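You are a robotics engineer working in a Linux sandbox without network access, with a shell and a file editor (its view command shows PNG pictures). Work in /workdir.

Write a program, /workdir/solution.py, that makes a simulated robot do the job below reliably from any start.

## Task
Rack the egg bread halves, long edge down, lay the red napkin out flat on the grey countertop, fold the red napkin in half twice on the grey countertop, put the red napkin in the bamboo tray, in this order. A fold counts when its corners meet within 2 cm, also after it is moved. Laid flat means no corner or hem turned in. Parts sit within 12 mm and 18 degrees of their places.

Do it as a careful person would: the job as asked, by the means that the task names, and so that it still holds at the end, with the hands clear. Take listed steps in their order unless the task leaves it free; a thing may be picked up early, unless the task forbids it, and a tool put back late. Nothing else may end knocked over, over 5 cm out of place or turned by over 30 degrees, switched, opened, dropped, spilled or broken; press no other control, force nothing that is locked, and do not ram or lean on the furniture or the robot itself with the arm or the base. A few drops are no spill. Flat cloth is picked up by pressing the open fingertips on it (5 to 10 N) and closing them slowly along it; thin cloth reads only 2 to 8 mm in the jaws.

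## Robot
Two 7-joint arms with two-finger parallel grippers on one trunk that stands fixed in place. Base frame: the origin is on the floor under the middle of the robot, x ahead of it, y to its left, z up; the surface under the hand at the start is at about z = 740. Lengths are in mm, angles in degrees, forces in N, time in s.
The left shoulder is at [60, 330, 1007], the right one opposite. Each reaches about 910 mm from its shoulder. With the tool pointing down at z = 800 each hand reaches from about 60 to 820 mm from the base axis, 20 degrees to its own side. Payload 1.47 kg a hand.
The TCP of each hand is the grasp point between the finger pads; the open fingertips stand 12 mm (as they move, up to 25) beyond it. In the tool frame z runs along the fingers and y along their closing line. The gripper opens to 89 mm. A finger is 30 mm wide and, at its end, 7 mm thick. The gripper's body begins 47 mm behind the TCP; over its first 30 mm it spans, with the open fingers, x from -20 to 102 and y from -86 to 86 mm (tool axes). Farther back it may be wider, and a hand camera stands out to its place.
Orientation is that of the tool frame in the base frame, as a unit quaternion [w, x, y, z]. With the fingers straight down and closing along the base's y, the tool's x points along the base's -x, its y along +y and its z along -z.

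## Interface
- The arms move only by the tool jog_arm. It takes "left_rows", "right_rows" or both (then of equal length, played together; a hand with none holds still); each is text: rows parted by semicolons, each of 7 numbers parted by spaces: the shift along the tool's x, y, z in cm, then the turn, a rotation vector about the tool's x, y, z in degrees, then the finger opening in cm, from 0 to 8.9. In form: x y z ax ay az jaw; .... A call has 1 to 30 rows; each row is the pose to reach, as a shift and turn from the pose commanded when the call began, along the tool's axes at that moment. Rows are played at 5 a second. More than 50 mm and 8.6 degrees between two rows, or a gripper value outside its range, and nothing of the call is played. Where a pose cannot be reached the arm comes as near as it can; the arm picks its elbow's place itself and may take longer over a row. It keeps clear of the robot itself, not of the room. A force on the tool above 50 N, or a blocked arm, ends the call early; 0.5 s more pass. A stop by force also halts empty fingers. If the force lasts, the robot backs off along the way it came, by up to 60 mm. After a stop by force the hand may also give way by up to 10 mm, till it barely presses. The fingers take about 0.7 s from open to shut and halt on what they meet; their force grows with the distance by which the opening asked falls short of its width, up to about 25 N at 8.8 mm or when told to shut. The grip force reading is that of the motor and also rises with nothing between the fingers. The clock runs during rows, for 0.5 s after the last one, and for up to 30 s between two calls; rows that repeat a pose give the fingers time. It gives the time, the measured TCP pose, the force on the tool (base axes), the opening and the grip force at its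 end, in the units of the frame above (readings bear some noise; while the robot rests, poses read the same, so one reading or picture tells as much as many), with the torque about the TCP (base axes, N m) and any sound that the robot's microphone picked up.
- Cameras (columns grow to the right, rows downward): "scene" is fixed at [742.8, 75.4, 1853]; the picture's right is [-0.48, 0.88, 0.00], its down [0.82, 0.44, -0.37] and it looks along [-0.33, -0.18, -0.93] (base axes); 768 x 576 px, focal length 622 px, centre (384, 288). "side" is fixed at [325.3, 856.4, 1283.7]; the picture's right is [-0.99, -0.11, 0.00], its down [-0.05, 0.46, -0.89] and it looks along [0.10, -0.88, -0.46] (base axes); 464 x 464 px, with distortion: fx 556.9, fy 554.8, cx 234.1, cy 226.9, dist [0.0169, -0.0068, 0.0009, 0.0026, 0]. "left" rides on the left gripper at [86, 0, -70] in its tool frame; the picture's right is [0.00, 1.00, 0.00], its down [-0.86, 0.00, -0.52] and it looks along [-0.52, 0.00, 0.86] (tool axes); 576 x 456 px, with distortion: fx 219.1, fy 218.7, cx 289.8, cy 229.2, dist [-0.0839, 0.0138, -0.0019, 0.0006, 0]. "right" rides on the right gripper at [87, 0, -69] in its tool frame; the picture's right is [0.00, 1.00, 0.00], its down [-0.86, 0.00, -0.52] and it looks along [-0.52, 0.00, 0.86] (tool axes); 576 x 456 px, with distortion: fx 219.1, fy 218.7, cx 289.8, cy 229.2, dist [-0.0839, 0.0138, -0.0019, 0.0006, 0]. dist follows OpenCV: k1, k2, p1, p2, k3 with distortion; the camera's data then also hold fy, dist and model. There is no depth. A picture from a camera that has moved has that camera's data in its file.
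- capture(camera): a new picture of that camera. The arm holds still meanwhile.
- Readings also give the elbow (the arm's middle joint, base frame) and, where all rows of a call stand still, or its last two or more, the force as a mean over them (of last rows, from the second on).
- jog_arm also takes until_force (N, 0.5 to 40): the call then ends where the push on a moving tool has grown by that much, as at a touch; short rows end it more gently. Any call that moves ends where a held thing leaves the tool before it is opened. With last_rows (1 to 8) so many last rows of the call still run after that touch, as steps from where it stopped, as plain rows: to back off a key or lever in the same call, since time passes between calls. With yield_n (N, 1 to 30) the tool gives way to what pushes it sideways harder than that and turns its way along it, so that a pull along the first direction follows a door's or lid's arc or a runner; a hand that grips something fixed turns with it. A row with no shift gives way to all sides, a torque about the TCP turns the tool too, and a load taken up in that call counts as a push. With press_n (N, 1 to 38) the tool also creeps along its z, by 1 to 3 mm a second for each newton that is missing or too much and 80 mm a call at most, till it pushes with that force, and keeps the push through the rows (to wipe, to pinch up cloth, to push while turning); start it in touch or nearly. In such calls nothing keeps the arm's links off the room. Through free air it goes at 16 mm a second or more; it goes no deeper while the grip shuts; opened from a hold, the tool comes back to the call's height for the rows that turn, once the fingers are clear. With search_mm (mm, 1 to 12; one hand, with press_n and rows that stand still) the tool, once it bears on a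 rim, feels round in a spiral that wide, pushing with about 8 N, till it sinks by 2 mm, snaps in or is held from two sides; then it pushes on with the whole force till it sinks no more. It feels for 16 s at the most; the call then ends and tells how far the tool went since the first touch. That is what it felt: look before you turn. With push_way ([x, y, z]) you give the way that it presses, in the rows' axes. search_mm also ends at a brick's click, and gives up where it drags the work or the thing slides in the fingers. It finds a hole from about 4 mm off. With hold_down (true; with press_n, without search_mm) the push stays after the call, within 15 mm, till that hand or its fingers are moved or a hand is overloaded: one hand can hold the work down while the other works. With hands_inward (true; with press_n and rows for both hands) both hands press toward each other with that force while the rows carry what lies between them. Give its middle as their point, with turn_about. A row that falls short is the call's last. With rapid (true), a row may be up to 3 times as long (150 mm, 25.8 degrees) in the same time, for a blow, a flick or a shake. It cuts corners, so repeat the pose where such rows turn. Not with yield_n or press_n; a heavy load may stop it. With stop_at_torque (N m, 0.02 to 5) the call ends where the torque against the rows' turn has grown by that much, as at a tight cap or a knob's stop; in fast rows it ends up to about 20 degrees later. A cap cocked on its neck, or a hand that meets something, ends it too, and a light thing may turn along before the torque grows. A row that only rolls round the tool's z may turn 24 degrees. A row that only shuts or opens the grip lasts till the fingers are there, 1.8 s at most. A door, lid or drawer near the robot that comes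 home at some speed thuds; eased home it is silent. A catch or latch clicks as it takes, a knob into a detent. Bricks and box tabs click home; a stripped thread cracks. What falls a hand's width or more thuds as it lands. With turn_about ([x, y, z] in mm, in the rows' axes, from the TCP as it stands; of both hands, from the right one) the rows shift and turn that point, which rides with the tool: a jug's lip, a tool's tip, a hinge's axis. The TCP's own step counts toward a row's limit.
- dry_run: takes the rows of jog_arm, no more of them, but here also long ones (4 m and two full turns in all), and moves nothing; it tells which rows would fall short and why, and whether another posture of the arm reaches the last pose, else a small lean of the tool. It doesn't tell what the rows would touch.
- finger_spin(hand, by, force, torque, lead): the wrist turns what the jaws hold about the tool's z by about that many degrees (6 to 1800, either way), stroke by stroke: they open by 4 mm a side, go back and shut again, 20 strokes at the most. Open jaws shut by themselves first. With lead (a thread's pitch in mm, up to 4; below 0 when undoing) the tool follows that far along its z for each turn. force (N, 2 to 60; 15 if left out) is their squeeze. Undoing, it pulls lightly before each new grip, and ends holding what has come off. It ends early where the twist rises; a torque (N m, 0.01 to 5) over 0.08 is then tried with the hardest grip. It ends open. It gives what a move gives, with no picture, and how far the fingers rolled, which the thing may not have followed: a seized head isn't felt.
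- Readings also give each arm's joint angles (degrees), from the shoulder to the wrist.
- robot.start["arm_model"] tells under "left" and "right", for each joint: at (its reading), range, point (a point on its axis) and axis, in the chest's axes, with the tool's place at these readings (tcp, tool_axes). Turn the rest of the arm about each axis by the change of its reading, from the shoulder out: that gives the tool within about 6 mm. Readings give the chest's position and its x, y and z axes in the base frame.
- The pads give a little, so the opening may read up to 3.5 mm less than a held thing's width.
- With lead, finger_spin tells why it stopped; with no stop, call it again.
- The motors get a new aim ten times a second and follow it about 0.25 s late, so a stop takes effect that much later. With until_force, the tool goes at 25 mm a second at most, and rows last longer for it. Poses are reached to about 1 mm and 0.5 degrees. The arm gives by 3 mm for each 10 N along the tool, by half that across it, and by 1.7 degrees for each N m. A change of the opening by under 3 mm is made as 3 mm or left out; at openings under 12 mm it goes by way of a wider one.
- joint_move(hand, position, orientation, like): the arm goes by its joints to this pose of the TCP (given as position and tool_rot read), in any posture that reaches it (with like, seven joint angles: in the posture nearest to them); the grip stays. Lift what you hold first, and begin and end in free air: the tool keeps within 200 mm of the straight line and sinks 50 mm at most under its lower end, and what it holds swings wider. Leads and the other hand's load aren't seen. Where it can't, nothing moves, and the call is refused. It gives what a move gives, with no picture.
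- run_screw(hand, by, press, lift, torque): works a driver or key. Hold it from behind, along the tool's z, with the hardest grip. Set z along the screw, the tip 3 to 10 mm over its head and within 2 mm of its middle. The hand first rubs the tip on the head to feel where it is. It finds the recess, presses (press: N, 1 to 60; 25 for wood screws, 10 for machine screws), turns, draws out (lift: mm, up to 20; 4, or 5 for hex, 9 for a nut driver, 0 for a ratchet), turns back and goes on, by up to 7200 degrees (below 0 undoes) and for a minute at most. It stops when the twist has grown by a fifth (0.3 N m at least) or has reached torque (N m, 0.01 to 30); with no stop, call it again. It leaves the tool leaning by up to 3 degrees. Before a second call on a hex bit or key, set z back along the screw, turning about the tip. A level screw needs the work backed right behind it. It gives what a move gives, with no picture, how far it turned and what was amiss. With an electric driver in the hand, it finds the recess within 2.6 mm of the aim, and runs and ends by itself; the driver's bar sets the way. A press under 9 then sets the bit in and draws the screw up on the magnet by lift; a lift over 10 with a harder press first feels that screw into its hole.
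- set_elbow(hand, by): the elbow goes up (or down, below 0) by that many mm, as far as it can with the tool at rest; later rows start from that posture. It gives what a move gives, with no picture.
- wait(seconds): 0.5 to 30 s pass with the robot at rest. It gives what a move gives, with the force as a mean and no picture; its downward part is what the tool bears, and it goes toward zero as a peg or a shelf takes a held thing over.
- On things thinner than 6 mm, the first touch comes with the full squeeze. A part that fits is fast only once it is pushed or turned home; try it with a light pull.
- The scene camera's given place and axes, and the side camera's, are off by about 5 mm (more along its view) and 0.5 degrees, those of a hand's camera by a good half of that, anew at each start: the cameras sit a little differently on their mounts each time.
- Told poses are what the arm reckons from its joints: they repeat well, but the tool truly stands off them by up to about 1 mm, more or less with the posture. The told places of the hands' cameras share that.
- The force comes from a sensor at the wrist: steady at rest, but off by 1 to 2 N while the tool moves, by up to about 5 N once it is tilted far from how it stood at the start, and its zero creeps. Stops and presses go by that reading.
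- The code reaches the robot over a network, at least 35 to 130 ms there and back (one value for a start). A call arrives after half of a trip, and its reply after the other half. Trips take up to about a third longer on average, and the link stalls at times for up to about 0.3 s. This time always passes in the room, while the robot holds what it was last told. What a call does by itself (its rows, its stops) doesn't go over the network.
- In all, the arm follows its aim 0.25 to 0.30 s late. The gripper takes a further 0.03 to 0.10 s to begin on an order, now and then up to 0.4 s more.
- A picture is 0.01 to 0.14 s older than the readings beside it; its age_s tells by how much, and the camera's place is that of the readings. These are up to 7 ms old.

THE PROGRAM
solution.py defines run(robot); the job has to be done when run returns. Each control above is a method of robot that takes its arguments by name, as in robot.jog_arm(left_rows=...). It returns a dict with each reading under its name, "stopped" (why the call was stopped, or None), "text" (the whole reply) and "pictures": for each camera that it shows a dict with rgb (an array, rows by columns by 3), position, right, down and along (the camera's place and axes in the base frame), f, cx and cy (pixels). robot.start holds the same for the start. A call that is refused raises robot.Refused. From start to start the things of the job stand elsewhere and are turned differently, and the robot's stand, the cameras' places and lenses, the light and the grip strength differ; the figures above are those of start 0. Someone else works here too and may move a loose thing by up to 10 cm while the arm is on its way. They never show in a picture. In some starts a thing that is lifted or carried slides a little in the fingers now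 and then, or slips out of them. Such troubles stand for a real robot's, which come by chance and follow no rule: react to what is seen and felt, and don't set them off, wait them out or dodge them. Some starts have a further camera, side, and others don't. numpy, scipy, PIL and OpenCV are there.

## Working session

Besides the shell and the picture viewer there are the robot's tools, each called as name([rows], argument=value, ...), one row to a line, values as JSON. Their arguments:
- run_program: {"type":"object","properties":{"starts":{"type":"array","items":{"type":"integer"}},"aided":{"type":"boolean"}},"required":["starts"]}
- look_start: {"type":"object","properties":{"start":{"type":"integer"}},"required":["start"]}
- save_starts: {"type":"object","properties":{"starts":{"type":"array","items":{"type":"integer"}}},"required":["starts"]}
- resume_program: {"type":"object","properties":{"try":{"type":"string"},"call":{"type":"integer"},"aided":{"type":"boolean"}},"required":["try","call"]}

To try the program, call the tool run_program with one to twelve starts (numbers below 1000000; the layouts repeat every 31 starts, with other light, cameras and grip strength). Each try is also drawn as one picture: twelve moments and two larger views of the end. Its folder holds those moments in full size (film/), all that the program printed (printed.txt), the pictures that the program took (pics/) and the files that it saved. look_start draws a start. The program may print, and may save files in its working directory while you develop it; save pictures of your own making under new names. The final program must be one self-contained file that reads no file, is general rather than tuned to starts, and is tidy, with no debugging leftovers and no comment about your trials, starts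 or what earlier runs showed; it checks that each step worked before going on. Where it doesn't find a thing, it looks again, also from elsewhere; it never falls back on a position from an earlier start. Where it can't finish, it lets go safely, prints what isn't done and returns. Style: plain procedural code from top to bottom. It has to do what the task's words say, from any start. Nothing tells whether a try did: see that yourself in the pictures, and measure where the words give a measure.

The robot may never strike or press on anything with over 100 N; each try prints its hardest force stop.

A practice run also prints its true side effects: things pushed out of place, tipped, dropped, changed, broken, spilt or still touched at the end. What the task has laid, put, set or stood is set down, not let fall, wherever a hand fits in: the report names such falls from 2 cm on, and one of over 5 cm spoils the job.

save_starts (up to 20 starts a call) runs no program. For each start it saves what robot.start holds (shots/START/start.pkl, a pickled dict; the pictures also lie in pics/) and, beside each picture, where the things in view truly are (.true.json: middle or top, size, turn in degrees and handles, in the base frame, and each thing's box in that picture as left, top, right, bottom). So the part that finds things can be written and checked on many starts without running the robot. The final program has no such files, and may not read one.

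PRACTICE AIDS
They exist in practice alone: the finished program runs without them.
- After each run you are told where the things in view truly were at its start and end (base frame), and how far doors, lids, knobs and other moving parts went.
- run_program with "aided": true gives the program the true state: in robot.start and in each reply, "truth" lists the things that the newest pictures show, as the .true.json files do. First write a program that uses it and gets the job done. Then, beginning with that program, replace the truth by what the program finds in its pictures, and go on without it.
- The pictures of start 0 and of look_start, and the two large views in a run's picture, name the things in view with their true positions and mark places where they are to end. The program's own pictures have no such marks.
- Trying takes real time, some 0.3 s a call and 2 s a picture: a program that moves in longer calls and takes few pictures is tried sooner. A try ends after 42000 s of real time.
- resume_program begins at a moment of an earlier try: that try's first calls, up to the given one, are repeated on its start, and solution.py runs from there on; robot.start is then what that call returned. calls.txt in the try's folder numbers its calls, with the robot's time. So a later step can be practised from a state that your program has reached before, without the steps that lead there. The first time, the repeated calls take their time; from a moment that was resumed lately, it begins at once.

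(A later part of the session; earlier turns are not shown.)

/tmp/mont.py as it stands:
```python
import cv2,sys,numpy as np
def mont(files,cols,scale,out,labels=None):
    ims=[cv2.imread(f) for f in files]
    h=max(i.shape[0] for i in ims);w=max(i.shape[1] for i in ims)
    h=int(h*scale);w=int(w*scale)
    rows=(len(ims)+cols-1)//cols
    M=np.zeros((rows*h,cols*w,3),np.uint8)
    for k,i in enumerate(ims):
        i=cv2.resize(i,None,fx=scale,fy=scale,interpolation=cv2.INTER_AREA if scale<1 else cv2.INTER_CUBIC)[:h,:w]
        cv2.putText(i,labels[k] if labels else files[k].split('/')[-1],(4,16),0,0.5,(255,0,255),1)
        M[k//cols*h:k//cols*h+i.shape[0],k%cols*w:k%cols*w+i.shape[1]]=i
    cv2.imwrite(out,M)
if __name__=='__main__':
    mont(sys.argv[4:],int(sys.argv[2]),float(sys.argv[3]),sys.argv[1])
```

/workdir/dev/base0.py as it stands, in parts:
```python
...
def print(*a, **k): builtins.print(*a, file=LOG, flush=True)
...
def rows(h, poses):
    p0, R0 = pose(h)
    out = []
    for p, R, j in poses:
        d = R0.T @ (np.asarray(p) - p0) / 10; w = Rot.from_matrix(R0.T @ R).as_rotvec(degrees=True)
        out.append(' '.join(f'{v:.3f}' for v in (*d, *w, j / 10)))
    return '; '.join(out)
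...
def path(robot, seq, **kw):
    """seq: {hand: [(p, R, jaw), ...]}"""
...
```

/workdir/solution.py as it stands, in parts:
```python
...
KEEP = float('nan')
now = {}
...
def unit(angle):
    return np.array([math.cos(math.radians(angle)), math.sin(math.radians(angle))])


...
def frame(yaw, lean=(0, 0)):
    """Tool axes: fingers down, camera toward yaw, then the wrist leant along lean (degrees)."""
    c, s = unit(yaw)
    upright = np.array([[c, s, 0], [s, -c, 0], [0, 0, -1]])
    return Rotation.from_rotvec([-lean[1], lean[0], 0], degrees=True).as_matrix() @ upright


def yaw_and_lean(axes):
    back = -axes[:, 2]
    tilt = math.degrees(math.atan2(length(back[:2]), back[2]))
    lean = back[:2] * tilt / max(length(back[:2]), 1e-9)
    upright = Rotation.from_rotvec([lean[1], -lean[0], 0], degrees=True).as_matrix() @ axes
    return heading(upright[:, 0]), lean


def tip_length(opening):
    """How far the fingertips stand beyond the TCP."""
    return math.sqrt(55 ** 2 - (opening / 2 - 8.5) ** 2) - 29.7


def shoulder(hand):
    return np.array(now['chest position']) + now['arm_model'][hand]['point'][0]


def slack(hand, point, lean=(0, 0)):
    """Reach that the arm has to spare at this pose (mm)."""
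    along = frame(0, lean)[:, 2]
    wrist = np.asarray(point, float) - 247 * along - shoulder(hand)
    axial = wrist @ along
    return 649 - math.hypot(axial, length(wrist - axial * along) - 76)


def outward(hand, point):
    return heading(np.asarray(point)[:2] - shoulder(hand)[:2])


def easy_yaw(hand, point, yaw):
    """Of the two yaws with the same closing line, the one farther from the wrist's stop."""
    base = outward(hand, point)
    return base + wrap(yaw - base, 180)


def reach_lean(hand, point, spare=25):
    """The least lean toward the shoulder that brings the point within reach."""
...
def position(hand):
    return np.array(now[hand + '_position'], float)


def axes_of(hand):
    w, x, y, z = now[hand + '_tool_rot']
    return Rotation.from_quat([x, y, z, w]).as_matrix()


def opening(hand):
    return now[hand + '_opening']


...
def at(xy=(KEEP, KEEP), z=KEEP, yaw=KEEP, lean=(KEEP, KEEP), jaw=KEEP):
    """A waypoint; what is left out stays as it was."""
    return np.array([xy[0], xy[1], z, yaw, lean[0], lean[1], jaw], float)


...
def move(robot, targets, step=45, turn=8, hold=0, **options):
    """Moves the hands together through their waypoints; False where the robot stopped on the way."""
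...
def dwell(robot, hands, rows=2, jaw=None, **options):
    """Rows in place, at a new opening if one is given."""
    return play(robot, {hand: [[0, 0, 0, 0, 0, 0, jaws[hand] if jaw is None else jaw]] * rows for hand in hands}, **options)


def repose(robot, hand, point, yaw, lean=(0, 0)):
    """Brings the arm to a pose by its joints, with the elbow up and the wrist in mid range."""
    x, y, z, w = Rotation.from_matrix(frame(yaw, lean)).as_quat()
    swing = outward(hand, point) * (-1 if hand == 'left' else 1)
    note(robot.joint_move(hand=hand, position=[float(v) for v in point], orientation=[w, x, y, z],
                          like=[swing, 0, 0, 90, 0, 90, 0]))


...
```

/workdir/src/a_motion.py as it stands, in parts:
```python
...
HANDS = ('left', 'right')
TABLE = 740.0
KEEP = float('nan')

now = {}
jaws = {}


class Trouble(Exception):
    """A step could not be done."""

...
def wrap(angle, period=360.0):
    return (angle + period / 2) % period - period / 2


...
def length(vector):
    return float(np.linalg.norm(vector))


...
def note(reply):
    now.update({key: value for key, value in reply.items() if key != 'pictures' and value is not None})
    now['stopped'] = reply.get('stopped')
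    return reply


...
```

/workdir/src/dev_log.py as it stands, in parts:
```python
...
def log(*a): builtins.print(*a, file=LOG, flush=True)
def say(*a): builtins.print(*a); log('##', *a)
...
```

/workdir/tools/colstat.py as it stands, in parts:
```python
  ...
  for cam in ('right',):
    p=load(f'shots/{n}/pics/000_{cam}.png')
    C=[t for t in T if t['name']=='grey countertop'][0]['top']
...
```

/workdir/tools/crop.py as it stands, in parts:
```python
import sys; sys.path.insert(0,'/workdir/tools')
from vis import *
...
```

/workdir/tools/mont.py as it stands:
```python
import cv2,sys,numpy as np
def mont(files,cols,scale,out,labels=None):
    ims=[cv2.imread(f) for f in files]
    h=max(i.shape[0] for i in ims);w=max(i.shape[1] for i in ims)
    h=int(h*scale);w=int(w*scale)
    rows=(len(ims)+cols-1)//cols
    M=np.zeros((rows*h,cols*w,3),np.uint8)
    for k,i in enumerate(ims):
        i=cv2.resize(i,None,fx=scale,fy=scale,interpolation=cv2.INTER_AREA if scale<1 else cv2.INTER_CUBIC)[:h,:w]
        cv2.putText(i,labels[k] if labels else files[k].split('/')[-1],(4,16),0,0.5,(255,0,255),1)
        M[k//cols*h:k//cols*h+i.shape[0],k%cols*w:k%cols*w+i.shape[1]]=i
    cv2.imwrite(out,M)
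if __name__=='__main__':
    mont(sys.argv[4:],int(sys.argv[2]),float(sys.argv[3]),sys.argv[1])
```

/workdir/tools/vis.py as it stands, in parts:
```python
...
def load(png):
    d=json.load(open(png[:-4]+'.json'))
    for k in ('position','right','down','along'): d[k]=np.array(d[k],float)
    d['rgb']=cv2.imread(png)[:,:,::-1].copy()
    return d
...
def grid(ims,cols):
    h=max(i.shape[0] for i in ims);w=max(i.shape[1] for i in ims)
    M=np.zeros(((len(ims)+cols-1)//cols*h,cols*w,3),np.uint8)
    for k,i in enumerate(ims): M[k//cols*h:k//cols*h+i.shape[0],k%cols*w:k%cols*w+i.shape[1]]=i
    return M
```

```bash
cd /workdir; cat > src/b_vision.py <<'E'


# ---------------------------------------------------------------- pictures

def project(picture, points):
    """Pixels of points given in the base frame; far outside the picture for those it cannot show."""
    rays = np.asarray(points, float) - picture['position']
    depth = rays @ picture['along']
    x, y = (rays @ picture[way] / np.maximum(depth, 1e-3) for way in ('right', 'down'))
    r2 = x * x + y * y
    hidden = (depth < 1) | (r2 > 4)
    if picture.get('dist') is not None:
        k1, k2, p1, p2, k3 = picture['dist']
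        gain = 1 + r2 * (k1 + r2 * (k2 + r2 * k3))
        x, y = x * gain + 2 * p1 * x * y + p2 * (r2 + 2 * x * x), y * gain + p1 * (r2 + 2 * y * y) + 2 * p2 * x * y
    pixels = np.stack([picture['cx'] + picture['f'] * x, picture['cy'] + picture.get('fy', picture['f']) * y], -1)
    pixels[hidden] = -1e4
    return pixels.astype(np.float32)


def sample(picture, layer, points):
    """A layer of the picture at a 2D array of points."""
    return cv2.remap(picture[layer].astype(np.float32), project(picture, points), None, cv2.INTER_LINEAR)


def plane(centre, half, z, pitch=1.0):
    """A level grid of points, with x along its columns and y along its rows."""
    steps = np.arange(-half, half, pitch)
    x, y = np.meshgrid(centre[0] + steps, centre[1] + steps)
    return np.stack([x, y, np.full_like(x, z)], -1)


def disc(radius):
    return cv2.getStructuringElement(cv2.MORPH_ELLIPSE, (2 * radius + 1, 2 * radius + 1))


def opened(mask, radius):
    return cv2.morphologyEx(mask.astype(np.uint8), cv2.MORPH_OPEN, disc(radius)) > 0


def closed(mask, radius):
    return cv2.morphologyEx(mask.astype(np.uint8), cv2.MORPH_CLOSE, disc(radius)) > 0


def grown(mask, radius):
    return cv2.dilate(mask.astype(np.uint8), disc(radius)) > 0


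def blobs(mask, least=1):
    """The connected parts of a mask, the largest first."""
    count, labels, stats, _ = cv2.connectedComponentsWithStats(mask.astype(np.uint8))
    return [labels == k for k in sorted(range(1, count), key=lambda k: -stats[k, 4]) if stats[k, 4] >= least]


def colour_layers(picture, camera):
    """Adds layers that tell the things apart by their colour against the grey countertop."""
    picture = {key: np.array(value, float) if key in ('position', 'right', 'down', 'along') else value
               for key, value in picture.items()}
    rgb = cv2.GaussianBlur(np.asarray(picture['rgb'], np.float32), (0, 0), 0.7) + 4
    hue = np.log(rgb[..., :2] / rgb[..., 1:])
    light = rgb.max(-1)
    seen = np.ones(light.shape, bool)
    if camera in HANDS:
        seen[int(picture['cy'] + 0.6 * picture['f']):] = False
        fingers = closed((light < 62) & (np.abs(hue).sum(-1) < 0.5), 4)
        for part in blobs(opened(fingers, 2) | ~seen):
            if part[-1].any():
                seen &= ~grown(part, 3)
    picture.update(hue=hue, light=light, seen=seen)
    if camera not in greys:
        points = plane((620, 0), 450, TABLE, 6)[:, 38:-38]
        hues = sample(picture, 'hue', points)[sample(picture, 'seen', points) > 0.99]
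        grey = np.array([0.0, 0.05])
        for spread in (0.3, 0.12, 0.06):
            grey = np.median(hues[np.abs(hues - grey).max(-1) < spread], 0)
        greys[camera] = grey
    red, yellow = np.moveaxis(hue - greys[camera], -1, 0)
    picture.update(redness=red, yellowness=yellow,
                   bread=seen & (yellow > 0.3) & (yellow - 2.2 * red > 0.2),
                   wood=seen & (red > 0.13) & (red < 0.5) & (yellow > 0.2) & (yellow - 2.2 * red < 0.2),
                   red=seen & (red > 0.5) & (red > 1.5 * yellow))
    return picture


def look(robot, camera):
    return colour_layers(note(robot.capture(camera=camera))['pictures'][camera], camera)


def box_of(points):
    """The least box round points: its middle, its long and short side and the heading of the long one."""
    middle, sides, angle = cv2.minAreaRect(np.ascontiguousarray(points[:, :2], np.float32))
    return np.array(middle), max(sides), min(sides), angle + (90 if sides[1] > sides[0] else 0)


def flat_breads(picture, centre, half, pitch=1.0):
    """Middle and heading of each bread half that lies flat and in full view."""
    points = plane(centre, half, TABLE + BREAD[2], pitch)
    hidden = grown(sample(picture, 'seen', points) < 0.5, 1)
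    found = []
    for part in blobs(opened(ndimage.binary_fill_holes(sample(picture, 'bread', points) > 0.5), int(8 / pitch))):
        middle, long, short, yaw = box_of(points[part])
        if abs(long - BREAD[0]) < 16 and abs(short - BREAD[1]) < 14 and not (part & hidden).any():
            found.append((points[part].mean(0)[:2], yaw))
    return found
E
python3 - <<'E'
import re
s=open('/workdir/src/a_motion.py').read()
s=s.replace("KEEP = float('nan')\n\nnow = {}\njaws = {}\n","KEEP = float('nan')\nBREAD = np.array([93.0, 49.0, 17.0])\n\nnow = {}\njaws = {}\ngreys = {}\nroom = {}\n")
open('/workdir/src/a_motion.py','w').write(s)
E
cat > tools/off.py <<'E'
import sys,glob,json,os,pickle; sys.path.insert(0,'/workdir/tools')
import vis
for f in sorted(glob.glob('/workdir/src/[a-c]_*.py'))+sorted(glob.glob('/workdir/src/[e-y]_*.py')): exec(compile(open(f).read(),f,'exec'))
def truth(n):
    T=json.load(open(f'/workdir/shots/{n}/pics/000_scene.true.json')); return T if isinstance(T,list) else T['things']
def pic(f,fresh=False):
    cam=f[:-4].split('_')[-1]
    if fresh: greys.clear(); colour_layers(vis.load(os.path.dirname(f)+f'/000_{cam}.png'),cam)
    return colour_layers(vis.load(f),cam)
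def show(m): return np.ascontiguousarray(np.swapaxes(m,0,1)[::-1,::-1])
def save(ims,cols,name='a'): cv2.imwrite(f'/workdir/view/{name}.png',vis.grid(ims,cols))
E
cat > /tmp/t1.py <<'E'
exec(open('/workdir/tools/off.py').read())
errs=[];miss=[]
for n in range(40):
    p=pic(f'/workdir/shots/{n}/pics/000_right.png',True)
    F=flat_breads(p,(600,-400),520,2)
    B=[t for t in truth(n) if 'bread' in t['name']]
    for c,y in F:
        t=min(B,key=lambda t:length(t['centre'][:2]-c)); errs.append([*(c-t['centre'][:2]),wrap(y-t['yaw'],180)])
    miss.append(len(F))
print(miss); e=np.array(errs); print(e.mean(0),e.std(0),np.abs(e).max(0))
print(pickle.load(open('/workdir/shots/0/start.pkl','rb'))['pictures']['right'].keys())
E
python3 /tmp/t1.py
```

```text
[3, 4, 4, 4, 4, 3, 4, 3, 4, 4, 3, 3, 4, 4, 4, 3, 3, 4, 4, 3, 4, 3, 2, 3, 4, 3, 3, 4, 3, 4, 3, 3, 4, 4, 4, 4, 4, 4, 3, 2]
[-2.49086685 -1.12308886 -0.22229402] [3.66927886 3.00661051 1.83160477] [12.1648855  15.29333333 15.        ]
dict_keys(['position', 'right', 'down', 'along', 'f', 'cx', 'cy', 'fy', 'dist', 'model', 'age_s', 'rgb'])
```

```bash
cd /workdir; cat > dev/b1.py <<'E'

UP = np.array([0, 0, 1.0])
def spot(xy, z): return np.array([xy[0], xy[1], z], float)
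def pose(point, axes, jaw=KEEP):
    return at(point, point[2], *yaw_and_lean(axes), jaw)

def tool_over(tip, yaw, cross_most, spare=12):
    """The least leaning tool axes that bring the right fingertips to a point, leaning mainly along yaw."""
    toward = -unit(outward('right', tip))
    along, across = (unit(yaw + turn) * np.sign(unit(yaw + turn) @ toward or 1) for turn in (0, 90))
    for _, tilt, cross in sorted((tilt + 4 * cross, tilt, cross) for tilt in range(0, 42, 2) for cross in range(0, cross_most + 1)):
        lean = along * tilt + across * cross
        if slack('right', tip - 24 * frame(yaw, lean)[:, 2], lean) >= spare:
            return along * tilt, across * cross
    return None

def tb(near):
    return min(TRUTH['breads'], key=lambda t: length(np.array(t['centre']) - near))
def inhand(robot, tag, expect, cams=('right',)):
    for c in cams: robot.capture(camera=c)
    t = tb(expect); log('INHAND', tag, (np.array(t['centre']) - expect).round().tolist(), t['yaw'], t['tilt'], t['size'])
    return round(length(np.array(t['centre']) - expect))

def draw_nearer(robot, middle, yaw):
    way = outward('right', middle); u = unit(way)
    behind = abs(unit(yaw) @ u) * BREAD[0] / 2 + abs(unit(yaw + 90) @ u) * BREAD[1] / 2 + 6
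    tip = spot(middle + u * behind, TABLE + 14)
    lean = reach_lean('right', tip + UP * 40, 5); z = frame(way, lean)[:, 2]
    p = tip - tip_length(40) * z
    move(robot, {'right': [at(p[:2] - u * 40, p[2] + 70, way, lean, 40), at(p, p[2] + 30)]})
    move(robot, {'right': at(p, p[2])}, until_force=5)
    far = length(middle - shoulder('right')[:2]) - 675
    move(robot, {'right': at(p[:2] - u * far)}, step=12)
    move(robot, {'right': [at(p[:2] - u * (far - 8), p[2] + 5), at(z=p[2] + 60)]}, step=20)
    return middle - u * far

def pick(robot, middle, yaw):
    for attempt in range(4):
        yaw = easy_yaw('right', middle, yaw)
        leans = tool_over(spot(middle, TABLE + 8), yaw, 6)
        if leans is None:
            say('draw'); middle = draw_nearer(robot, middle, yaw); continue
        axes = frame(yaw, sum(leans))
        tip = spot(middle - 6 * unit(yaw), TABLE + 2.5 + 15 * abs(axes[2, 0]) + 28 * abs(axes[2, 1]))
        grip = tip - tip_length(49) * axes[:, 2]
        move(robot, {'right': pose(grip - 70 * axes[:, 2], axes, 64)}, hold=1)
        found = flat_breads(look(robot, 'right'), middle, 170)
        t = tb(spot(middle, 748))
        m2, y2 = min(found, key=lambda f: length(f[0] - middle)) if found else (np.array(t['centre'][:2]), t['yaw'])
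        log('SEEN', len(found), (m2 - t['centre'][:2]).round(1), round(wrap(y2 - t['yaw'], 180), 1))
        shift = m2 - middle; y2 = yaw + wrap(y2 - yaw, 180); middle = m2
        if length(shift) > 20 or abs(y2 - yaw) > 15: yaw = y2; say('moved', shift.round()); continue
        axes = Rotation.from_rotvec(UP * (y2 - yaw), degrees=True).as_matrix() @ axes; yaw = y2
        grip = tip + spot(shift, 0) - tip_length(49) * axes[:, 2]
        move(robot, {'right': pose(grip - 24 * axes[:, 2], axes)}, step=25)
        move(robot, {'right': pose(grip, axes)}, until_force=5)
        dwell(robot, ['right'], 2, 45)
        mine = axes_of('right').T
        held = mine @ (spot(middle, TABLE + BREAD[2] / 2) - position('right')), mine @ np.stack([spot(unit(yaw), 0), spot(unit(yaw + 90), 0), UP], 1)
        a = opening('right'), now['right_grasp_force']
        move(robot, {'right': pose(grip - 30 * axes[:, 2] + UP * 70, axes)}, step=30)
        return held, a

def main(robot):
    L, R = HANDS
    robot.capture(camera='scene')
    breads = sorted([(np.array(t['centre'][:2]), t['yaw']) for t in TRUTH['breads']], key=lambda b: b[0][0])
    wall = TRUTH['bamboo tray']['centre'][1] - 120
    colour_layers(robot.start['pictures']['right'], 'right')
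    H = np.array([430, max(wall + 400, -380), 880.]); tilt = 30
    eL = np.array([0, *unit(tilt)]); eT = np.array([0, *unit(tilt + 90)]); side = (0, 90 - tilt)
    wait = H + 150 * eL
    repose(robot, R, [430, wall + 230, 950], 0); repose(robot, L, wait + [0, 40, 30], 0, side)
    for k, (middle, yaw) in enumerate(breads):
        t0 = now['time']; E = []
        move(robot, {L: at(wait + [0, 100, 0], wait[2] + 60, 0, side, 34)})
        (c, B), a = pick(robot, middle, yaw)
        axes = np.stack([eL, np.cross(eT, eL), eT], 1) @ B.T
        move(robot, {R: pose(H - axes @ c, axes), L: at(wait, wait[2])}, step=40)
        E.append(inhand(robot, 'H1', H, HANDS))
        g = H + eL * (BREAD[0] / 2 - 22 + tip_length(17))
        ok = move(robot, {L: at(g, g[2])}, step=25)
        dwell(robot, [L], 2, 13); a += (ok, opening(L), now['left_grasp_force'])
        dwell(robot, [R], 2, 64)
        move(robot, {R: pose(position(R) - 60 * axes[:, 2], axes)}, step=30)
        rk = TRUTH['toast rack']; ry = easy_yaw(R, rk['centre'], rk['yaw']) if k == 0 else ry + wrap(rk['yaw'] - ry, 180)
        if k == 0:
            order = np.sign(unit(ry + 90) @ unit(outward(R, rk['centre'])))
            if rk['centre'][1] + 110 * unit(ry)[1] - 60 < wall: ry += 180; order = -order
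        place = lambda rk, ry: np.array(rk['centre'][:2]) + unit(ry + 90) * order * (39 - 26 * k)
        lean, cross = tool_over(spot(place(rk, ry), TABLE + 70), ry, 11); t = length(lean)
        sg = -1 if lean @ unit(ry) > 0 else 1
        axes = frame(90 * sg, (0, -tilt - t))
        grip = H + eT * (BREAD[1] / 2 - 12 + 5 * math.sin(math.radians(t))) - tip_length(17) * axes[:, 2]
        move(robot, {L: at(yaw=90), R: pose(grip - 55 * axes[:, 2], axes, 34)})
        E.append(inhand(robot, 'H2', H, HANDS))
        ok = move(robot, {R: pose(grip, axes)}, step=20)
        dwell(robot, [R], 2, 13); a += (ok, opening(R), now['right_grasp_force'])
        c = axes_of(R).T @ (H - position(R))
        dwell(robot, [L], 2, 34)
        move(robot, {L: [at(H + 100 * eL, (H + 100 * eL)[2]), at(H + 130 * eL, (H + 130 * eL)[2], 20)]})
        E.append(inhand(robot, 'H3', H, HANDS))
        axes = frame(ry, lean + cross); over = spot(place(rk, ry), TABLE + 42 + 25 + 24.5)
        move(robot, {R: [pose(over - axes @ c + 25 * UP + spot(lean + cross, 0), axes), pose(over - axes @ c, axes)]}, step=40, hold=1)
        E.append(inhand(robot, 'OVER', over))
        rk = TRUTH['toast rack']; ry += wrap(rk['yaw'] - ry, 180); axes = frame(ry, lean + cross)
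        seat = spot(place(rk, ry), TABLE + 6 + 24.5); w = Rotation.from_rotvec([-cross[1], cross[0], 0], degrees=True).apply(UP)
        seat[:2] -= w[:2] * 8
        move(robot, {R: pose(seat + 42 * w - axes @ c, axes)}, step=25)
        move(robot, {R: pose(seat - 3 * w - axes @ c, axes)}, until_force=3)
        short = (position(R) + axes @ c - seat)[2]
        dwell(robot, [R], 2, 24)
        move(robot, {R: pose(position(R) + 50 * w - 20 * axes[:, 2], axes)}, step=20)
        E.append(inhand(robot, 'IN', seat)); tt = tb(seat)
        say(k, f'{now["time"]-t0:.0f}s', *a, 'tilt', round(t), round(length(cross)), 'short', round(short), E, tt['tilt'], tt['centre'][2])
    robot.capture(camera='scene')
E
cat > tools/b.sh <<'E'
#!/bin/bash
cd /workdir; cat src/[a-c]_*.py $(ls src/[e-y]_*.py 2>/dev/null) src/dev_log.py "$@" > solution.py; python3 -m py_compile solution.py && wc -l solution.py
E
chmod +x tools/b.sh; tools/b.sh dev/b1.py
```

```text
458 solution.py
```

run_program(starts=[0,23], aided=true)

```text
start 0: the program ran to its end; ended at 191 s after 124 calls; force stops 0; side effects: none; picture: runs/024_start0/film.png
truly, at the start (base frame, mm): toast rack middle [685.0, -398.0, 761.0], turned -78.0 degrees; egg bread half middle [324.0, -199.0, 748.0], turned 51.0 degrees; egg bread half middle [438.0, -300.0, 748.0], turned 13.0 degrees; egg bread half middle [690.0, -153.0, 748.0], turned -110.0 degrees; egg bread half middle [582.0, -242.0, 748.0], turned -88.0 degrees; red napkin middle [486.0, -54.0, 755.0], its own corners [[443.0, -83.0, 741.0], [381.0, -41.0, 755.0], [501.0, 114.0, 741.0], [588.0, -142.0, 741.0]], 37% lying open; grey countertop top [548.0, 153.0, 740.0], turned 90.0 degrees; napkin tray top [336.0, -463.0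, 745.0], turned -91.0 degrees; bamboo tray middle [336.0, -463.0, 755.0], turned -91.0 degrees
truly, at the end (base frame, mm): toast rack middle [685.0, -398.0, 761.0], turned -78.0 degrees; egg bread half middle [723.0, -379.0, 772.0], turned -77.0 degrees; egg bread half middle [697.0, -389.0, 772.0], turned -77.0 degrees; egg bread half middle [646.0, -399.0, 772.0], turned 102.0 degrees; egg bread half middle [670.0, -389.0, 772.0], turned 101.0 degrees; red napkin middle [486.0, -54.0, 755.0], its own corners [[443.0, -83.0, 741.0], [381.0, -41.0, 755.0], [501.0, 114.0, 741.0], [588.0, -142.0, 741.0]], 37% lying open; grey countertop top [548.0, 153.0, 740.0], turned 90.0 degrees; napkin tray top [336.0, -463.0, 745.0], turned -91.0 degrees; bamboo tray middle [336.0, -463.0, 755.0], turned -91.0 degrees
0 43s 49.2 10.1 True 17.2 9.9 True 17.2 9.5 tilt 0 0 short 4 [6, 6, 6, 7, 11] 90 772.0
1 46s 49.2 9.9 True 17.2 9.4 True 17.2 9.9 tilt 0 0 short 5 [7, 6, 6, 8, 7] 90 772.0
2 47s 49.6 10.1 True 16.8 9.6 True 17.2 9.1 tilt 0 0 short 16 [7, 13, 12, 13, 12] 90 772.0
3 47s 49.6 10.4 True 17.2 10.6 True 17.2 8.6 tilt 0 0 short 5 [6, 6, 6, 8, 7] 90 772.0

start 23: the program ran to its end; ended at 194 s after 130 calls; force stops 1, the hardest at 50 N; side effects: none; picture: runs/024_start23/film.png
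truly, at the start (base frame, mm): toast rack middle [661.0, -321.0, 761.0], turned 133.0 degrees; egg bread half middle [320.0, -57.0, 748.0], turned 119.0 degrees; egg bread half middle [827.0, -33.0, 748.0], turned -53.0 degrees; egg bread half middle [484.0, -130.0, 748.0], turned -107.0 degrees; egg bread half middle [705.0, -37.0, 748.0], turned -172.0 degrees; red napkin middle [534.0, 72.0, 761.0], its own corners [[485.0, 69.0, 740.0], [449.0, 135.0, 741.0], [553.0, 143.0, 742.0], [559.0, -54.0, 741.0]], 27% lying open; grey countertop top [598.0, 253.0, 740.0], turned 90.0 degrees; napkin tray top [424.0, -347.0, 745.0], turned -95.0 degrees; bamboo tray middle [424.0, -347.0, 755.0], turned -95.0 degrees
truly, at the end (base frame, mm): toast rack middle [661.0, -321.0, 761.0], turned 133.0 degrees; egg bread half middle [689.0, -293.0, 771.0], turned -47.0 degrees; egg bread half middle [633.0, -349.0, 771.0], turned -47.0 degrees; egg bread half middle [669.0, -310.0, 771.0], turned 133.0 degrees; egg bread half middle [651.0, -329.0, 771.0], turned 133.0 degrees; red napkin middle [534.0, 72.0, 761.0], its own corners [[485.0, 69.0, 740.0], [449.0, 135.0, 741.0], [553.0, 143.0, 742.0], [559.0, -54.0, 741.0]], 27% lying open; grey countertop top [598.0, 253.0, 740.0], turned 90.0 degrees; napkin tray top [424.0, -347.0, 745.0], turned -95.0 degrees; bamboo tray middle [424.0, -347.0, 755.0], turned -95.0 degrees
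0 42s 49.1 13.3 True 17.3 13.4 True 17.3 13.5 tilt 0 0 short 3 [2, 3, 3, 3, 1] 90 771.0
1 42s 50.4 16.5 True 17.3 13.6 True 17.3 13.7 tilt 0 0 short 5 [2, 4, 3, 2, 3] 90 771.0
2 43s 49.1 13.2 True 16.7 13.3 True 17.3 13.6 tilt 0 0 short 5 [0, 1, 1, 2, 1] 90 771.0
draw
moved [3. 5.]
3 58s 49.1 13.1 True 16.7 13.7 True 16.7 13.3 tilt 0 0 short 5 [2, 2, 2, 2, 2] 90 771.0
```

```bash
cd /workdir; grep -n -B3 -A3 "50 N\|above" runs/024_start23/log.txt | cut -c1-220 | head -20; grep "SEEN\|INHAND" runs/024_start0/log.txt | head -14; grep SEEN runs/024_start23/log.txt; grep -c . runs/024_start0/log.txt; tail -1 runs/024_start0/log.txt | cut -c1-60; sed -n 1,40p runs/024_start0/log.txt | grep -v cap | cut -c1-150
```

```text
152-124 789s t=None inhand cap camera=right nap [[485,69,740],[449,135,741],[553,143,742],[559,-54,741]] 0.27
153-INHAND OVER [1.0, -1.0, -2.0] -47.0 90 [93.0, 49.0, 17.0]
154-125 793s t=188.5 main jog  |r [633,-347,850] y-47 l-0,-0 F[0.0,0.1,0.2] j16.7/13.5 q7=38
155:126 805s t=190.9 main jog until_force=3 |r [632,-347,812] y-47 l-0,-0 F[-0.1,-0.1,-0.1] j17.3/13.9 q7=37 STOP stopped in row 2 (right hand): the force on the tool passed its limit at 50 N (the reading
156-127 810s t=192.2 main jog  |r [632,-347,813] y-47 l-0,-0 F[-0.4,-0.5,1.3] j23.9/0.0 q7=37
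157-128 815s t=193.7 main jog  |r [632,-347,882] y-47 l-0,-0 F[-0.3,-0.1,-0.1] j24.5/0.0 q7=39
158-129 816s t=None inhand cap camera=right nap [[485,69,740],[449,135,741],[553,143,742],[559,-54,741]] 0.27
SEEN 2 [5.  4.4] 0.2
INHAND H1 [1.0, -5.0, -3.0] 91.0 30 [93.0, 49.0, 17.0]
INHAND H2 [-1.0, -5.0, -3.0] 89.0 90 [93.0, 49.0, 17.0]
INHAND H3 [0.0, -5.0, -4.0] 90.0 90 [93.0, 49.0, 17.0]
INHAND OVER [-2.0, 7.0, -0.0] -78.0 90 [93.0, 49.0, 17.0]
INHAND IN [-1.0, 11.0, 2.0] -77.0 90 [93.0, 49.0, 17.0]
SEEN 1 [ 5.  -0.7] -0.5
INHAND H1 [1.0, -4.0, -6.0] 90.0 30 [93.0, 49.0, 17.0]
INHAND H2 [0.0, -5.0, -4.0] 89.0 91 [93.0, 49.0, 17.0]
INHAND H3 [0.0, -5.0, -4.0] 90.0 90 [93.0, 49.0, 17.0]
INHAND OVER [-3.0, 7.0, -0.0] -78.0 90 [93.0, 49.0, 17.0]
INHAND IN [-1.0, 6.0, 2.0] -77.0 90 [93.0, 49.0, 17.0]
SEEN 1 [0.4 7.3] -2.0
INHAND H1 [3.0, -5.0, -4.0] -89.0 30 [93.0, 49.0, 17.0]
SEEN 1 [1.3 1.9] -0.3
SEEN 1 [2.3 1.7] -3.9
SEEN 0 [0. 0.] 0.0
SEEN 0 [0. 0.] 0.0
SEEN 0 [0. 0.] 0.0
152
124 817s t=None main cap camera=scene nap [[443,-83,741],[38
2 12s t=4.5 repose joi hand=right |r [430,-353,950] y-0 l-0,0 F[-0.2,-0.1,-0.1] j88.8/0.1 q7=-4
3 19s t=7.6 repose joi hand=left |l [430,-13,984] y0 l0,60 F[0.1,-0.2,-0.2] j88.8/0.0 q7=-26
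4 24s t=8.7 main jog  |l [429,47,1015] y0 l-0,60 F[-0.2,-0.5,0.1] j33.6/0.1 q7=-17
5 33s t=11.0 pick jog  |r [319,-204,835] y51 l-0,0 F[-0.1,0.1,-0.4] j63.6/0.1 q7=-29
SEEN 2 [5.  4.4] 0.2
7 38s t=12.5 pick jog  |r [326,-200,790] y51 l-0,-0 F[-0.1,-0.2,-0.1] j63.6/0.0 q7=-28
8 44s t=14.2 pick jog until_force=5 |r [326,-199,765] y51 l-0,-0 F[-0.2,-0.2,0.0] j63.6/0.1 q7=-27
9 51s t=15.5 pick jog  |r [326,-199,765] y51 l-0,-0 F[-0.4,-0.3,-0.1] j49.2/10.1 q7=-27
10 57s t=17.1 pick jog  |r [325,-199,866] y51 l-0,-0 F[-0.2,-0.1,-0.5] j49.2/9.7 q7=-29
11 68s t=19.6 main jog  |l [430,-53,955] y-0 l-0,60 F[0.3,-0.4,0.7] j34.0/0.1 q7=-34 |r [431,-196,891] y90 l-0,-30 F[-0.4,0.3,-0.4] j49.2/9.9 q7=-109
INHAND H1 [1.0, -5.0, -3.0] 91.0 30 [93.0, 49.0, 17.0]
14 77s t=21.6 main jog  |l [429,-141,906] y-0 l-0,60 F[0.4,-0.1,-0.1] j34.0/0.1 q7=-35
15 83s t=23.1 main jog  |l [429,-140,906] y0 l-0,60 F[0.6,0.4,0.1] j17.2/9.9 q7=-35
16 89s t=24.4 main jog  |r [431,-196,891] y90 l-0,-30 F[-0.7,0.0,-0.1] j63.6/0.1 q7=-109
17 95s t=25.6 main jog  |r [430,-227,944] y90 l-0,-30 F[-0.7,0.1,0.0] j63.6/0.2 q7=-103
18 112s t=29.2 main jog  |l [429,-141,906] y90 l-0,60 F[0.3,-0.1,-0.2] j17.2/9.3 q7=54 |r [430,-228,960] y90 l0,-30 F[-0.4,0.2,-0.2] j33.2/0.1 q7=-102
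INHAND H2 [-1.0, -5.0, -3.0] 89.0 90 [93.0, 49.0, 17.0]
21 124s t=30.9 main jog  |r [430,-202,913] y90 l0,-30 F[-0.3,0.3,0.1] j33.2/0.0 q7=-106
22 137s t=32.8 main jog  |r [430,-203,912] y90 l0,-30 F[-1.7,-0.6,0.1] j17.2/9.5 q7=-106
23 146s t=34.3 main jog  |l [429,-141,906] y90 l-0,60 F[0.6,-0.3,0.2] j34.4/0.0 q7=53
24 160s t=37.2 main jog  |l [429,-71,945] y20 l-0,60 F[0.7,-0.8,0.2] j34.4/0.0 q7=-16
INHAND H3 [0.0, -5.0, -4.0] 90.0 90 [93.0, 49.0, 17.0]
27 193s t=43.7 main jog  |r [723,-390,869] y-78 l-0,0 F[-0.2,0.0,-0.1] j16.8/9.9 q7=58
INHAND OVER [-2.0, 7.0, -0.0] -78.0 90 [93.0, 49.0, 17.0]
29 200s t=44.8 main jog  |r [723,-388,852] y-78 l-0,-0 F[-0.2,0.0,-0.3] j16.8/9.7 q7=58
30 211s t=47.5 main jog until_force=3 |r [723,-388,813] y-78 l-0,0 F[-0.2,-0.3,-0.1] j16.8/10.1 q7=57 STOP stopped in row 2 (right hand): the force on
31 217s t=48.8 main jog  |r [722,-389,813] y-78 l-0,0 F[0.0,-0.1,-0.1] j24.4/0.1 q7=57
32 223s t=50.3 main jog  |r [723,-389,883] y-78 l-0,-0 F[0.0,0.0,-0.3] j24.4/0.1 q7=59
INHAND IN [-1.0, 11.0, 2.0] -77.0 90 [93.0, 49.0, 17.0]
## 0 43s 49.2 10.1 True 17.2 9.9 True 17.2 9.5 tilt 0 0 short 4 [6, 6, 6, 7, 11] 90 772.0
```

```bash
cd /workdir; ls runs/024_start0/pics | head -30 | tr '\n' ' '; python3 tools/mont.py view/a.png 4 0.66 $(ls runs/024_start0/pics/*.png | grep -v "000_\|scene" | sed -n 10,17p) $(ls runs/024_start0/pics/*.png | grep -v "000_\|scene" | tail -4)
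```

```text
000_left.json 000_left.png 000_right.json 000_right.png 000_scene.json 000_scene.png 000_side.json 000_side.png 001_scene.json 001_scene.png 007_right.json 007_right.png 015_left.json 015_left.png 016_right.json 016_right.png 023_left.json 023_left.png 024_right.json 024_right.png 031_left.json 031_left.png 032_right.json 032_right.png 035_right.json 035_right.png 041_right.json 041_right.png 045_right.json 045_right.png 
```

View /workdir/view/a.png

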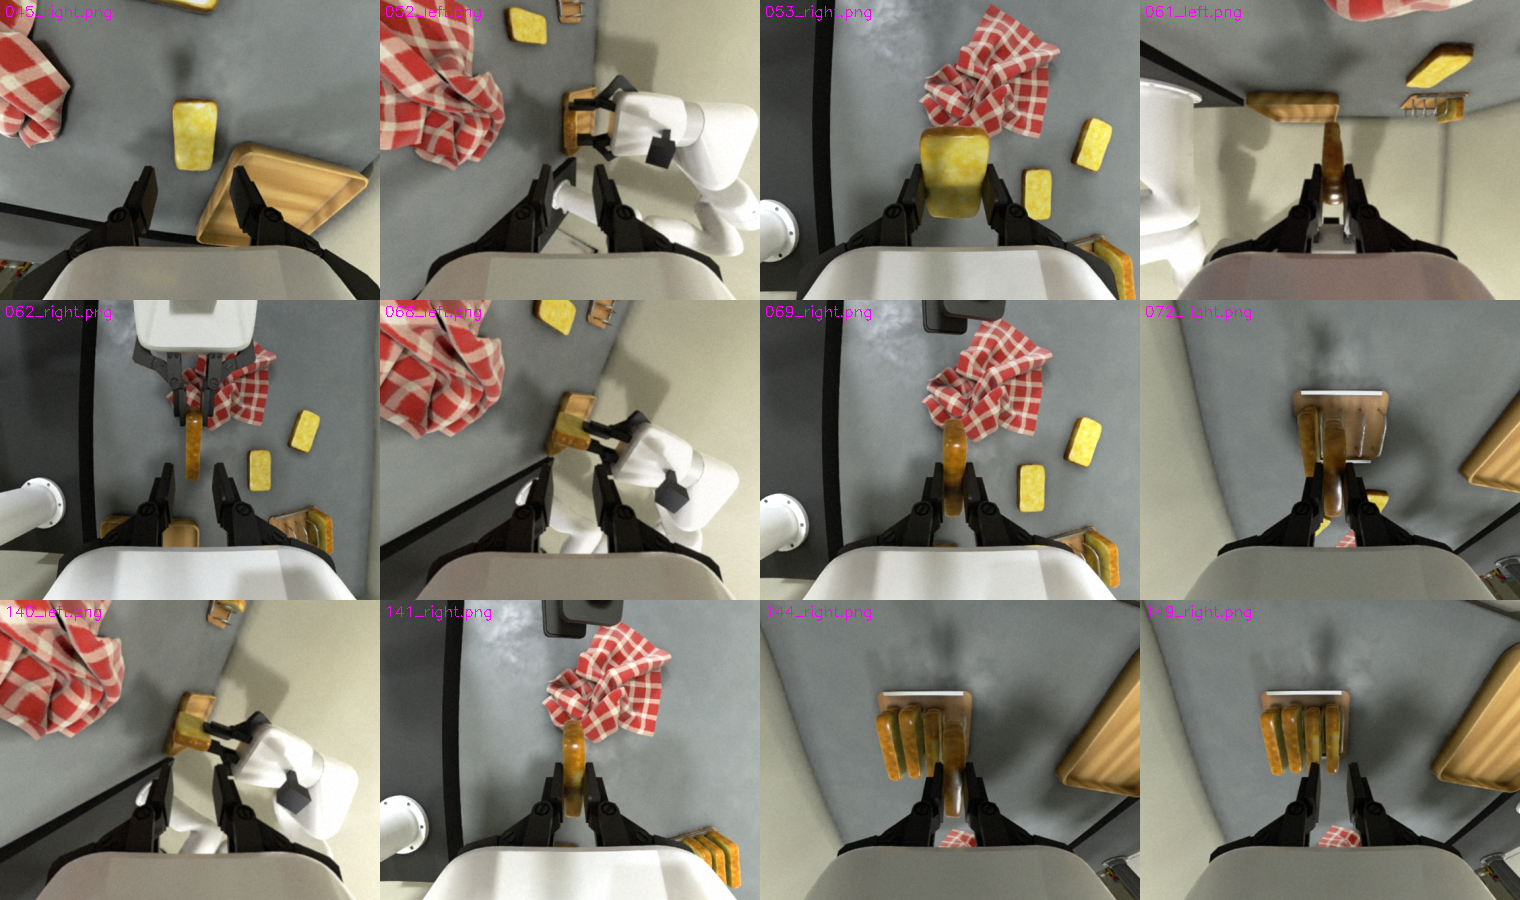

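```bash
cd /workdir; grep -o "STOP.*" runs/024_start*/log.txt | cut -c1-120 | sort | uniq -c; cat > /tmp/t1.py <<'E'
exec(open('/workdir/tools/off.py').read())
ims=[]
for n in (0,23):
    p=vis.load(f'/workdir/shots/{n}/pics/000_right.png'); s=pickle.load(open(f'/workdir/shots/{n}/start.pkl','rb')); note(s)
    A=axes_of('right'); P=position('right'); print(A.T@(p['position']-P), A.T@p['along'], opening('right'))
    for sg in (-1,1):
        pts=np.array([[x,sg*y,z] for x in (15,-15) for y in (44.4,51.4) for z in (12,-20)]); uv=project(p,P+pts@A.T)
        x0=int(uv[:,0].mean())-45; y0=250; k=4
        im=cv2.resize(np.clip((p['rgb'][y0:y0+100,x0:x0+90,::-1]/255.)**0.55*255,0,255).astype(np.uint8),None,fx=k,fy=k,interpolation=cv2.INTER_CUBIC)
        for u in uv: cv2.circle(im,(int((u[0]-x0+.5)*k),int((u[1]-y0+.5)*k)),3,(0,0,255),1)
        ims.append(im)
import re
L=open('/workdir/runs/024_start23/log.txt').read()
fs=sorted(glob.glob('/workdir/runs/024_start23/pics/*right.png'))
import itertools
calls=[l for l in L.split('\n') if 'cap camera=right' in l]
for f,l in zip(fs[1:],calls):
    if ' pick ' in l and len(ims)<8 and int(l.split()[0])>30: ims.append(cv2.imread(f)[30:430,108:468])
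save(ims,4)
E
python3 /tmp/t1.py
```

```text
      1 runs/024_start0/log.txt:STOP stopped in row 1 (right hand): the force on the tool changed by as much as was asked; the 
      3 runs/024_start0/log.txt:STOP stopped in row 2 (right hand): the force on the tool changed by as much as was asked; the 
      2 runs/024_start23/log.txt:STOP stopped in row 1 (right hand): the force on the tool changed by as much as was asked; the 
      2 runs/024_start23/log.txt:STOP stopped in row 2 (right hand): the force on the tool changed by as much as was asked; the 
      1 runs/024_start23/log.txt:STOP stopped in row 2 (right hand): the force on the tool passed its limit at 50 N (the reading
[ 87.7012246    0.52459878 -69.3       ] [-5.17101766e-01 -3.65798234e-04  8.56000000e-01] 88.8
[ 86.3   1.1 -70.2] [-0.5193 -0.0013  0.8546] 88.7
```

View /workdir/view/a.png

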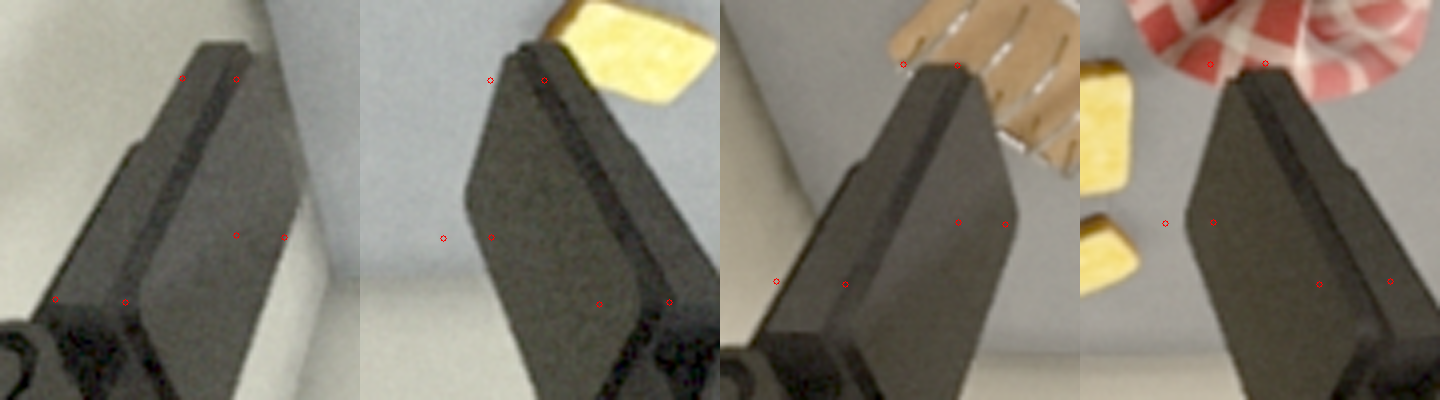

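```bash
cd /workdir; cat > /tmp/t1.py <<'E'
exec(open('/workdir/tools/off.py').read())
from scipy.optimize import minimize
def cal(picture, hand):
    axes, origin, half, tip = axes_of(hand), position(hand), opening(hand) / 2, tip_length(opening(hand))
    edges = [((12, half, tip), (-12, half, tip), (0, 0, 1)), ((-15, half, tip - 3), (-15, half, tip - 24), (-1, 0, 0)),
             ((15, half + 7, tip - 2), (15, half + 7, tip - 13), (0, 1, 0)), ((15, half + 2.5, tip), (15, half + 5.5, tip), (0, 0, 1))]
    rim = np.array([np.linspace(a, b, 8) * [1, side, 1] for a, b, _ in edges for side in (1, -1)]).reshape(-1, 3)
    out = np.repeat([np.multiply(way, [1, side, 1]) for *_, way in edges for side in (1, -1)], 8, 0)
    light = cv2.GaussianBlur(np.sqrt(picture['rgb'].max(-1).astype(np.float32)), (0, 0), 1.0)
    def contrast(shifts, gap):
        pixels = [project(picture, origin + (rim + out * s * gap - shifts[:, None]) @ axes.T) for s in (1, -1)]
        o, i = (ndimage.map_coordinates(light, [p[..., 1], p[..., 0]], order=1) for p in pixels)
        return (o - i).mean(1)
    best = np.zeros(3)
    for span, gap in ((9, 2.0), (2, 1.0), (0.5, 1.0)):
        shifts = best + span * np.mgrid[-1:1:13j, -1:1:13j, -1:1:13j].reshape(3, -1).T
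        sc = contrast(shifts, gap); best = shifts[sc.argmax()]
    return best, sc.max()
R=[];E=[]
for n in range(40):
    s=pickle.load(open(f'/workdir/shots/{n}/start.pkl','rb')); note(s)
    for h in HANDS:
        p=vis.load(f'/workdir/shots/{n}/pics/000_{h}.png'); b,sc=cal(p,h); A=axes_of(h)
        R.append([*b,sc,*(A.T@(p['position']-position(h)))])
        if n in (0,23): print(n,h,np.round(R[-1],1))
R=np.array(R); print(R.mean(0).round(2),R.std(0).round(2),R[:,3].min()); print(np.corrcoef(R[:,[0,1,2,4,5,6]].T)[:3,3:].round(2))
for n in range(40):
    s=pickle.load(open(f'/workdir/shots/{n}/start.pkl','rb')); note(s); A=axes_of('right')
    B=[t for t in truth(n) if 'bread' in t['name']]; e=[]
    for use in (0,1):
        p=vis.load(f'/workdir/shots/{n}/pics/000_right.png'); p['position']=p['position']+use*A@(R[2*n+1,:3]-R[:,:3].mean(0)); greys.clear(); p=colour_layers(p,'right')
        F=flat_breads(p,(600,-400),520,2); d=[(c-min(B,key=lambda t:length(t['centre'][:2]-c))['centre'][:2]) for c,y in F if c[0]<600]
        e+=list(np.median(d,0))
    E.append(e)
print(np.mean(E,0).round(2),np.std(E,0).round(2))
E
python3 /tmp/t1.py
```

```text
0 left [ -3.4  -2.    1.7   3.7  85.9   0.7 -70.3]
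0 right [ -4.2  -2.4  -2.4   3.7  87.7   0.5 -69.3]
23 left [  2.9  -3.9  -3.1   3.8  85.5   0.7 -70.5]
23 right [ -0.3  -2.3   0.3   3.6  86.3   1.1 -70.2]
[ -1.24  -0.12   2.11   3.98  86.3    0.11 -70.19] [2.39 1.73 3.15 0.37 0.52 0.53 0.27] 2.814958333969116
[[-0.39 -0.05 -0.12]
 [ 0.07 -0.31  0.1 ]
 [-0.06  0.16 -0.11]]
[-1.76 -1.06 -1.44 -0.59] [2.69 2.53 1.47 1.73]
```

```bash
cd /workdir; cat >> tools/off.py <<'E'
def logged(run,cam,pat):
    """pictures of a camera whose log line (plus the next one) holds pat"""
    L=open(f'/workdir/runs/{run}/log.txt').read().split('\n'); fs=[f for f in sorted(glob.glob(f'/workdir/runs/{run}/pics/*_{cam}.png')) if '/000_' not in f]
    idx=[i for i,l in enumerate(L) if f'cap camera={cam}' in l]
    return [(f,L[i],L[i+1]) for f,i in zip(fs,idx) if pat in L[i]+L[i+1]]
E
cat > /tmp/t2.py <<'E'
exec(open('/workdir/tools/off.py').read())
ims=[]
for f,a,b in logged('024_start23','right','SEEN')[1:4]:
    p=pic(f,True); im=cv2.imread(f); ims.append(im[60:360,138:438]); m=im.copy(); m[p['bread']]=(255,0,0); m[p['wood']]=(0,255,0); m[~p['seen']]=(255,0,255); ims.append(m[60:360,138:438])
save(ims,6)
E
python3 /tmp/t2.py
```

```text
(no output)
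```

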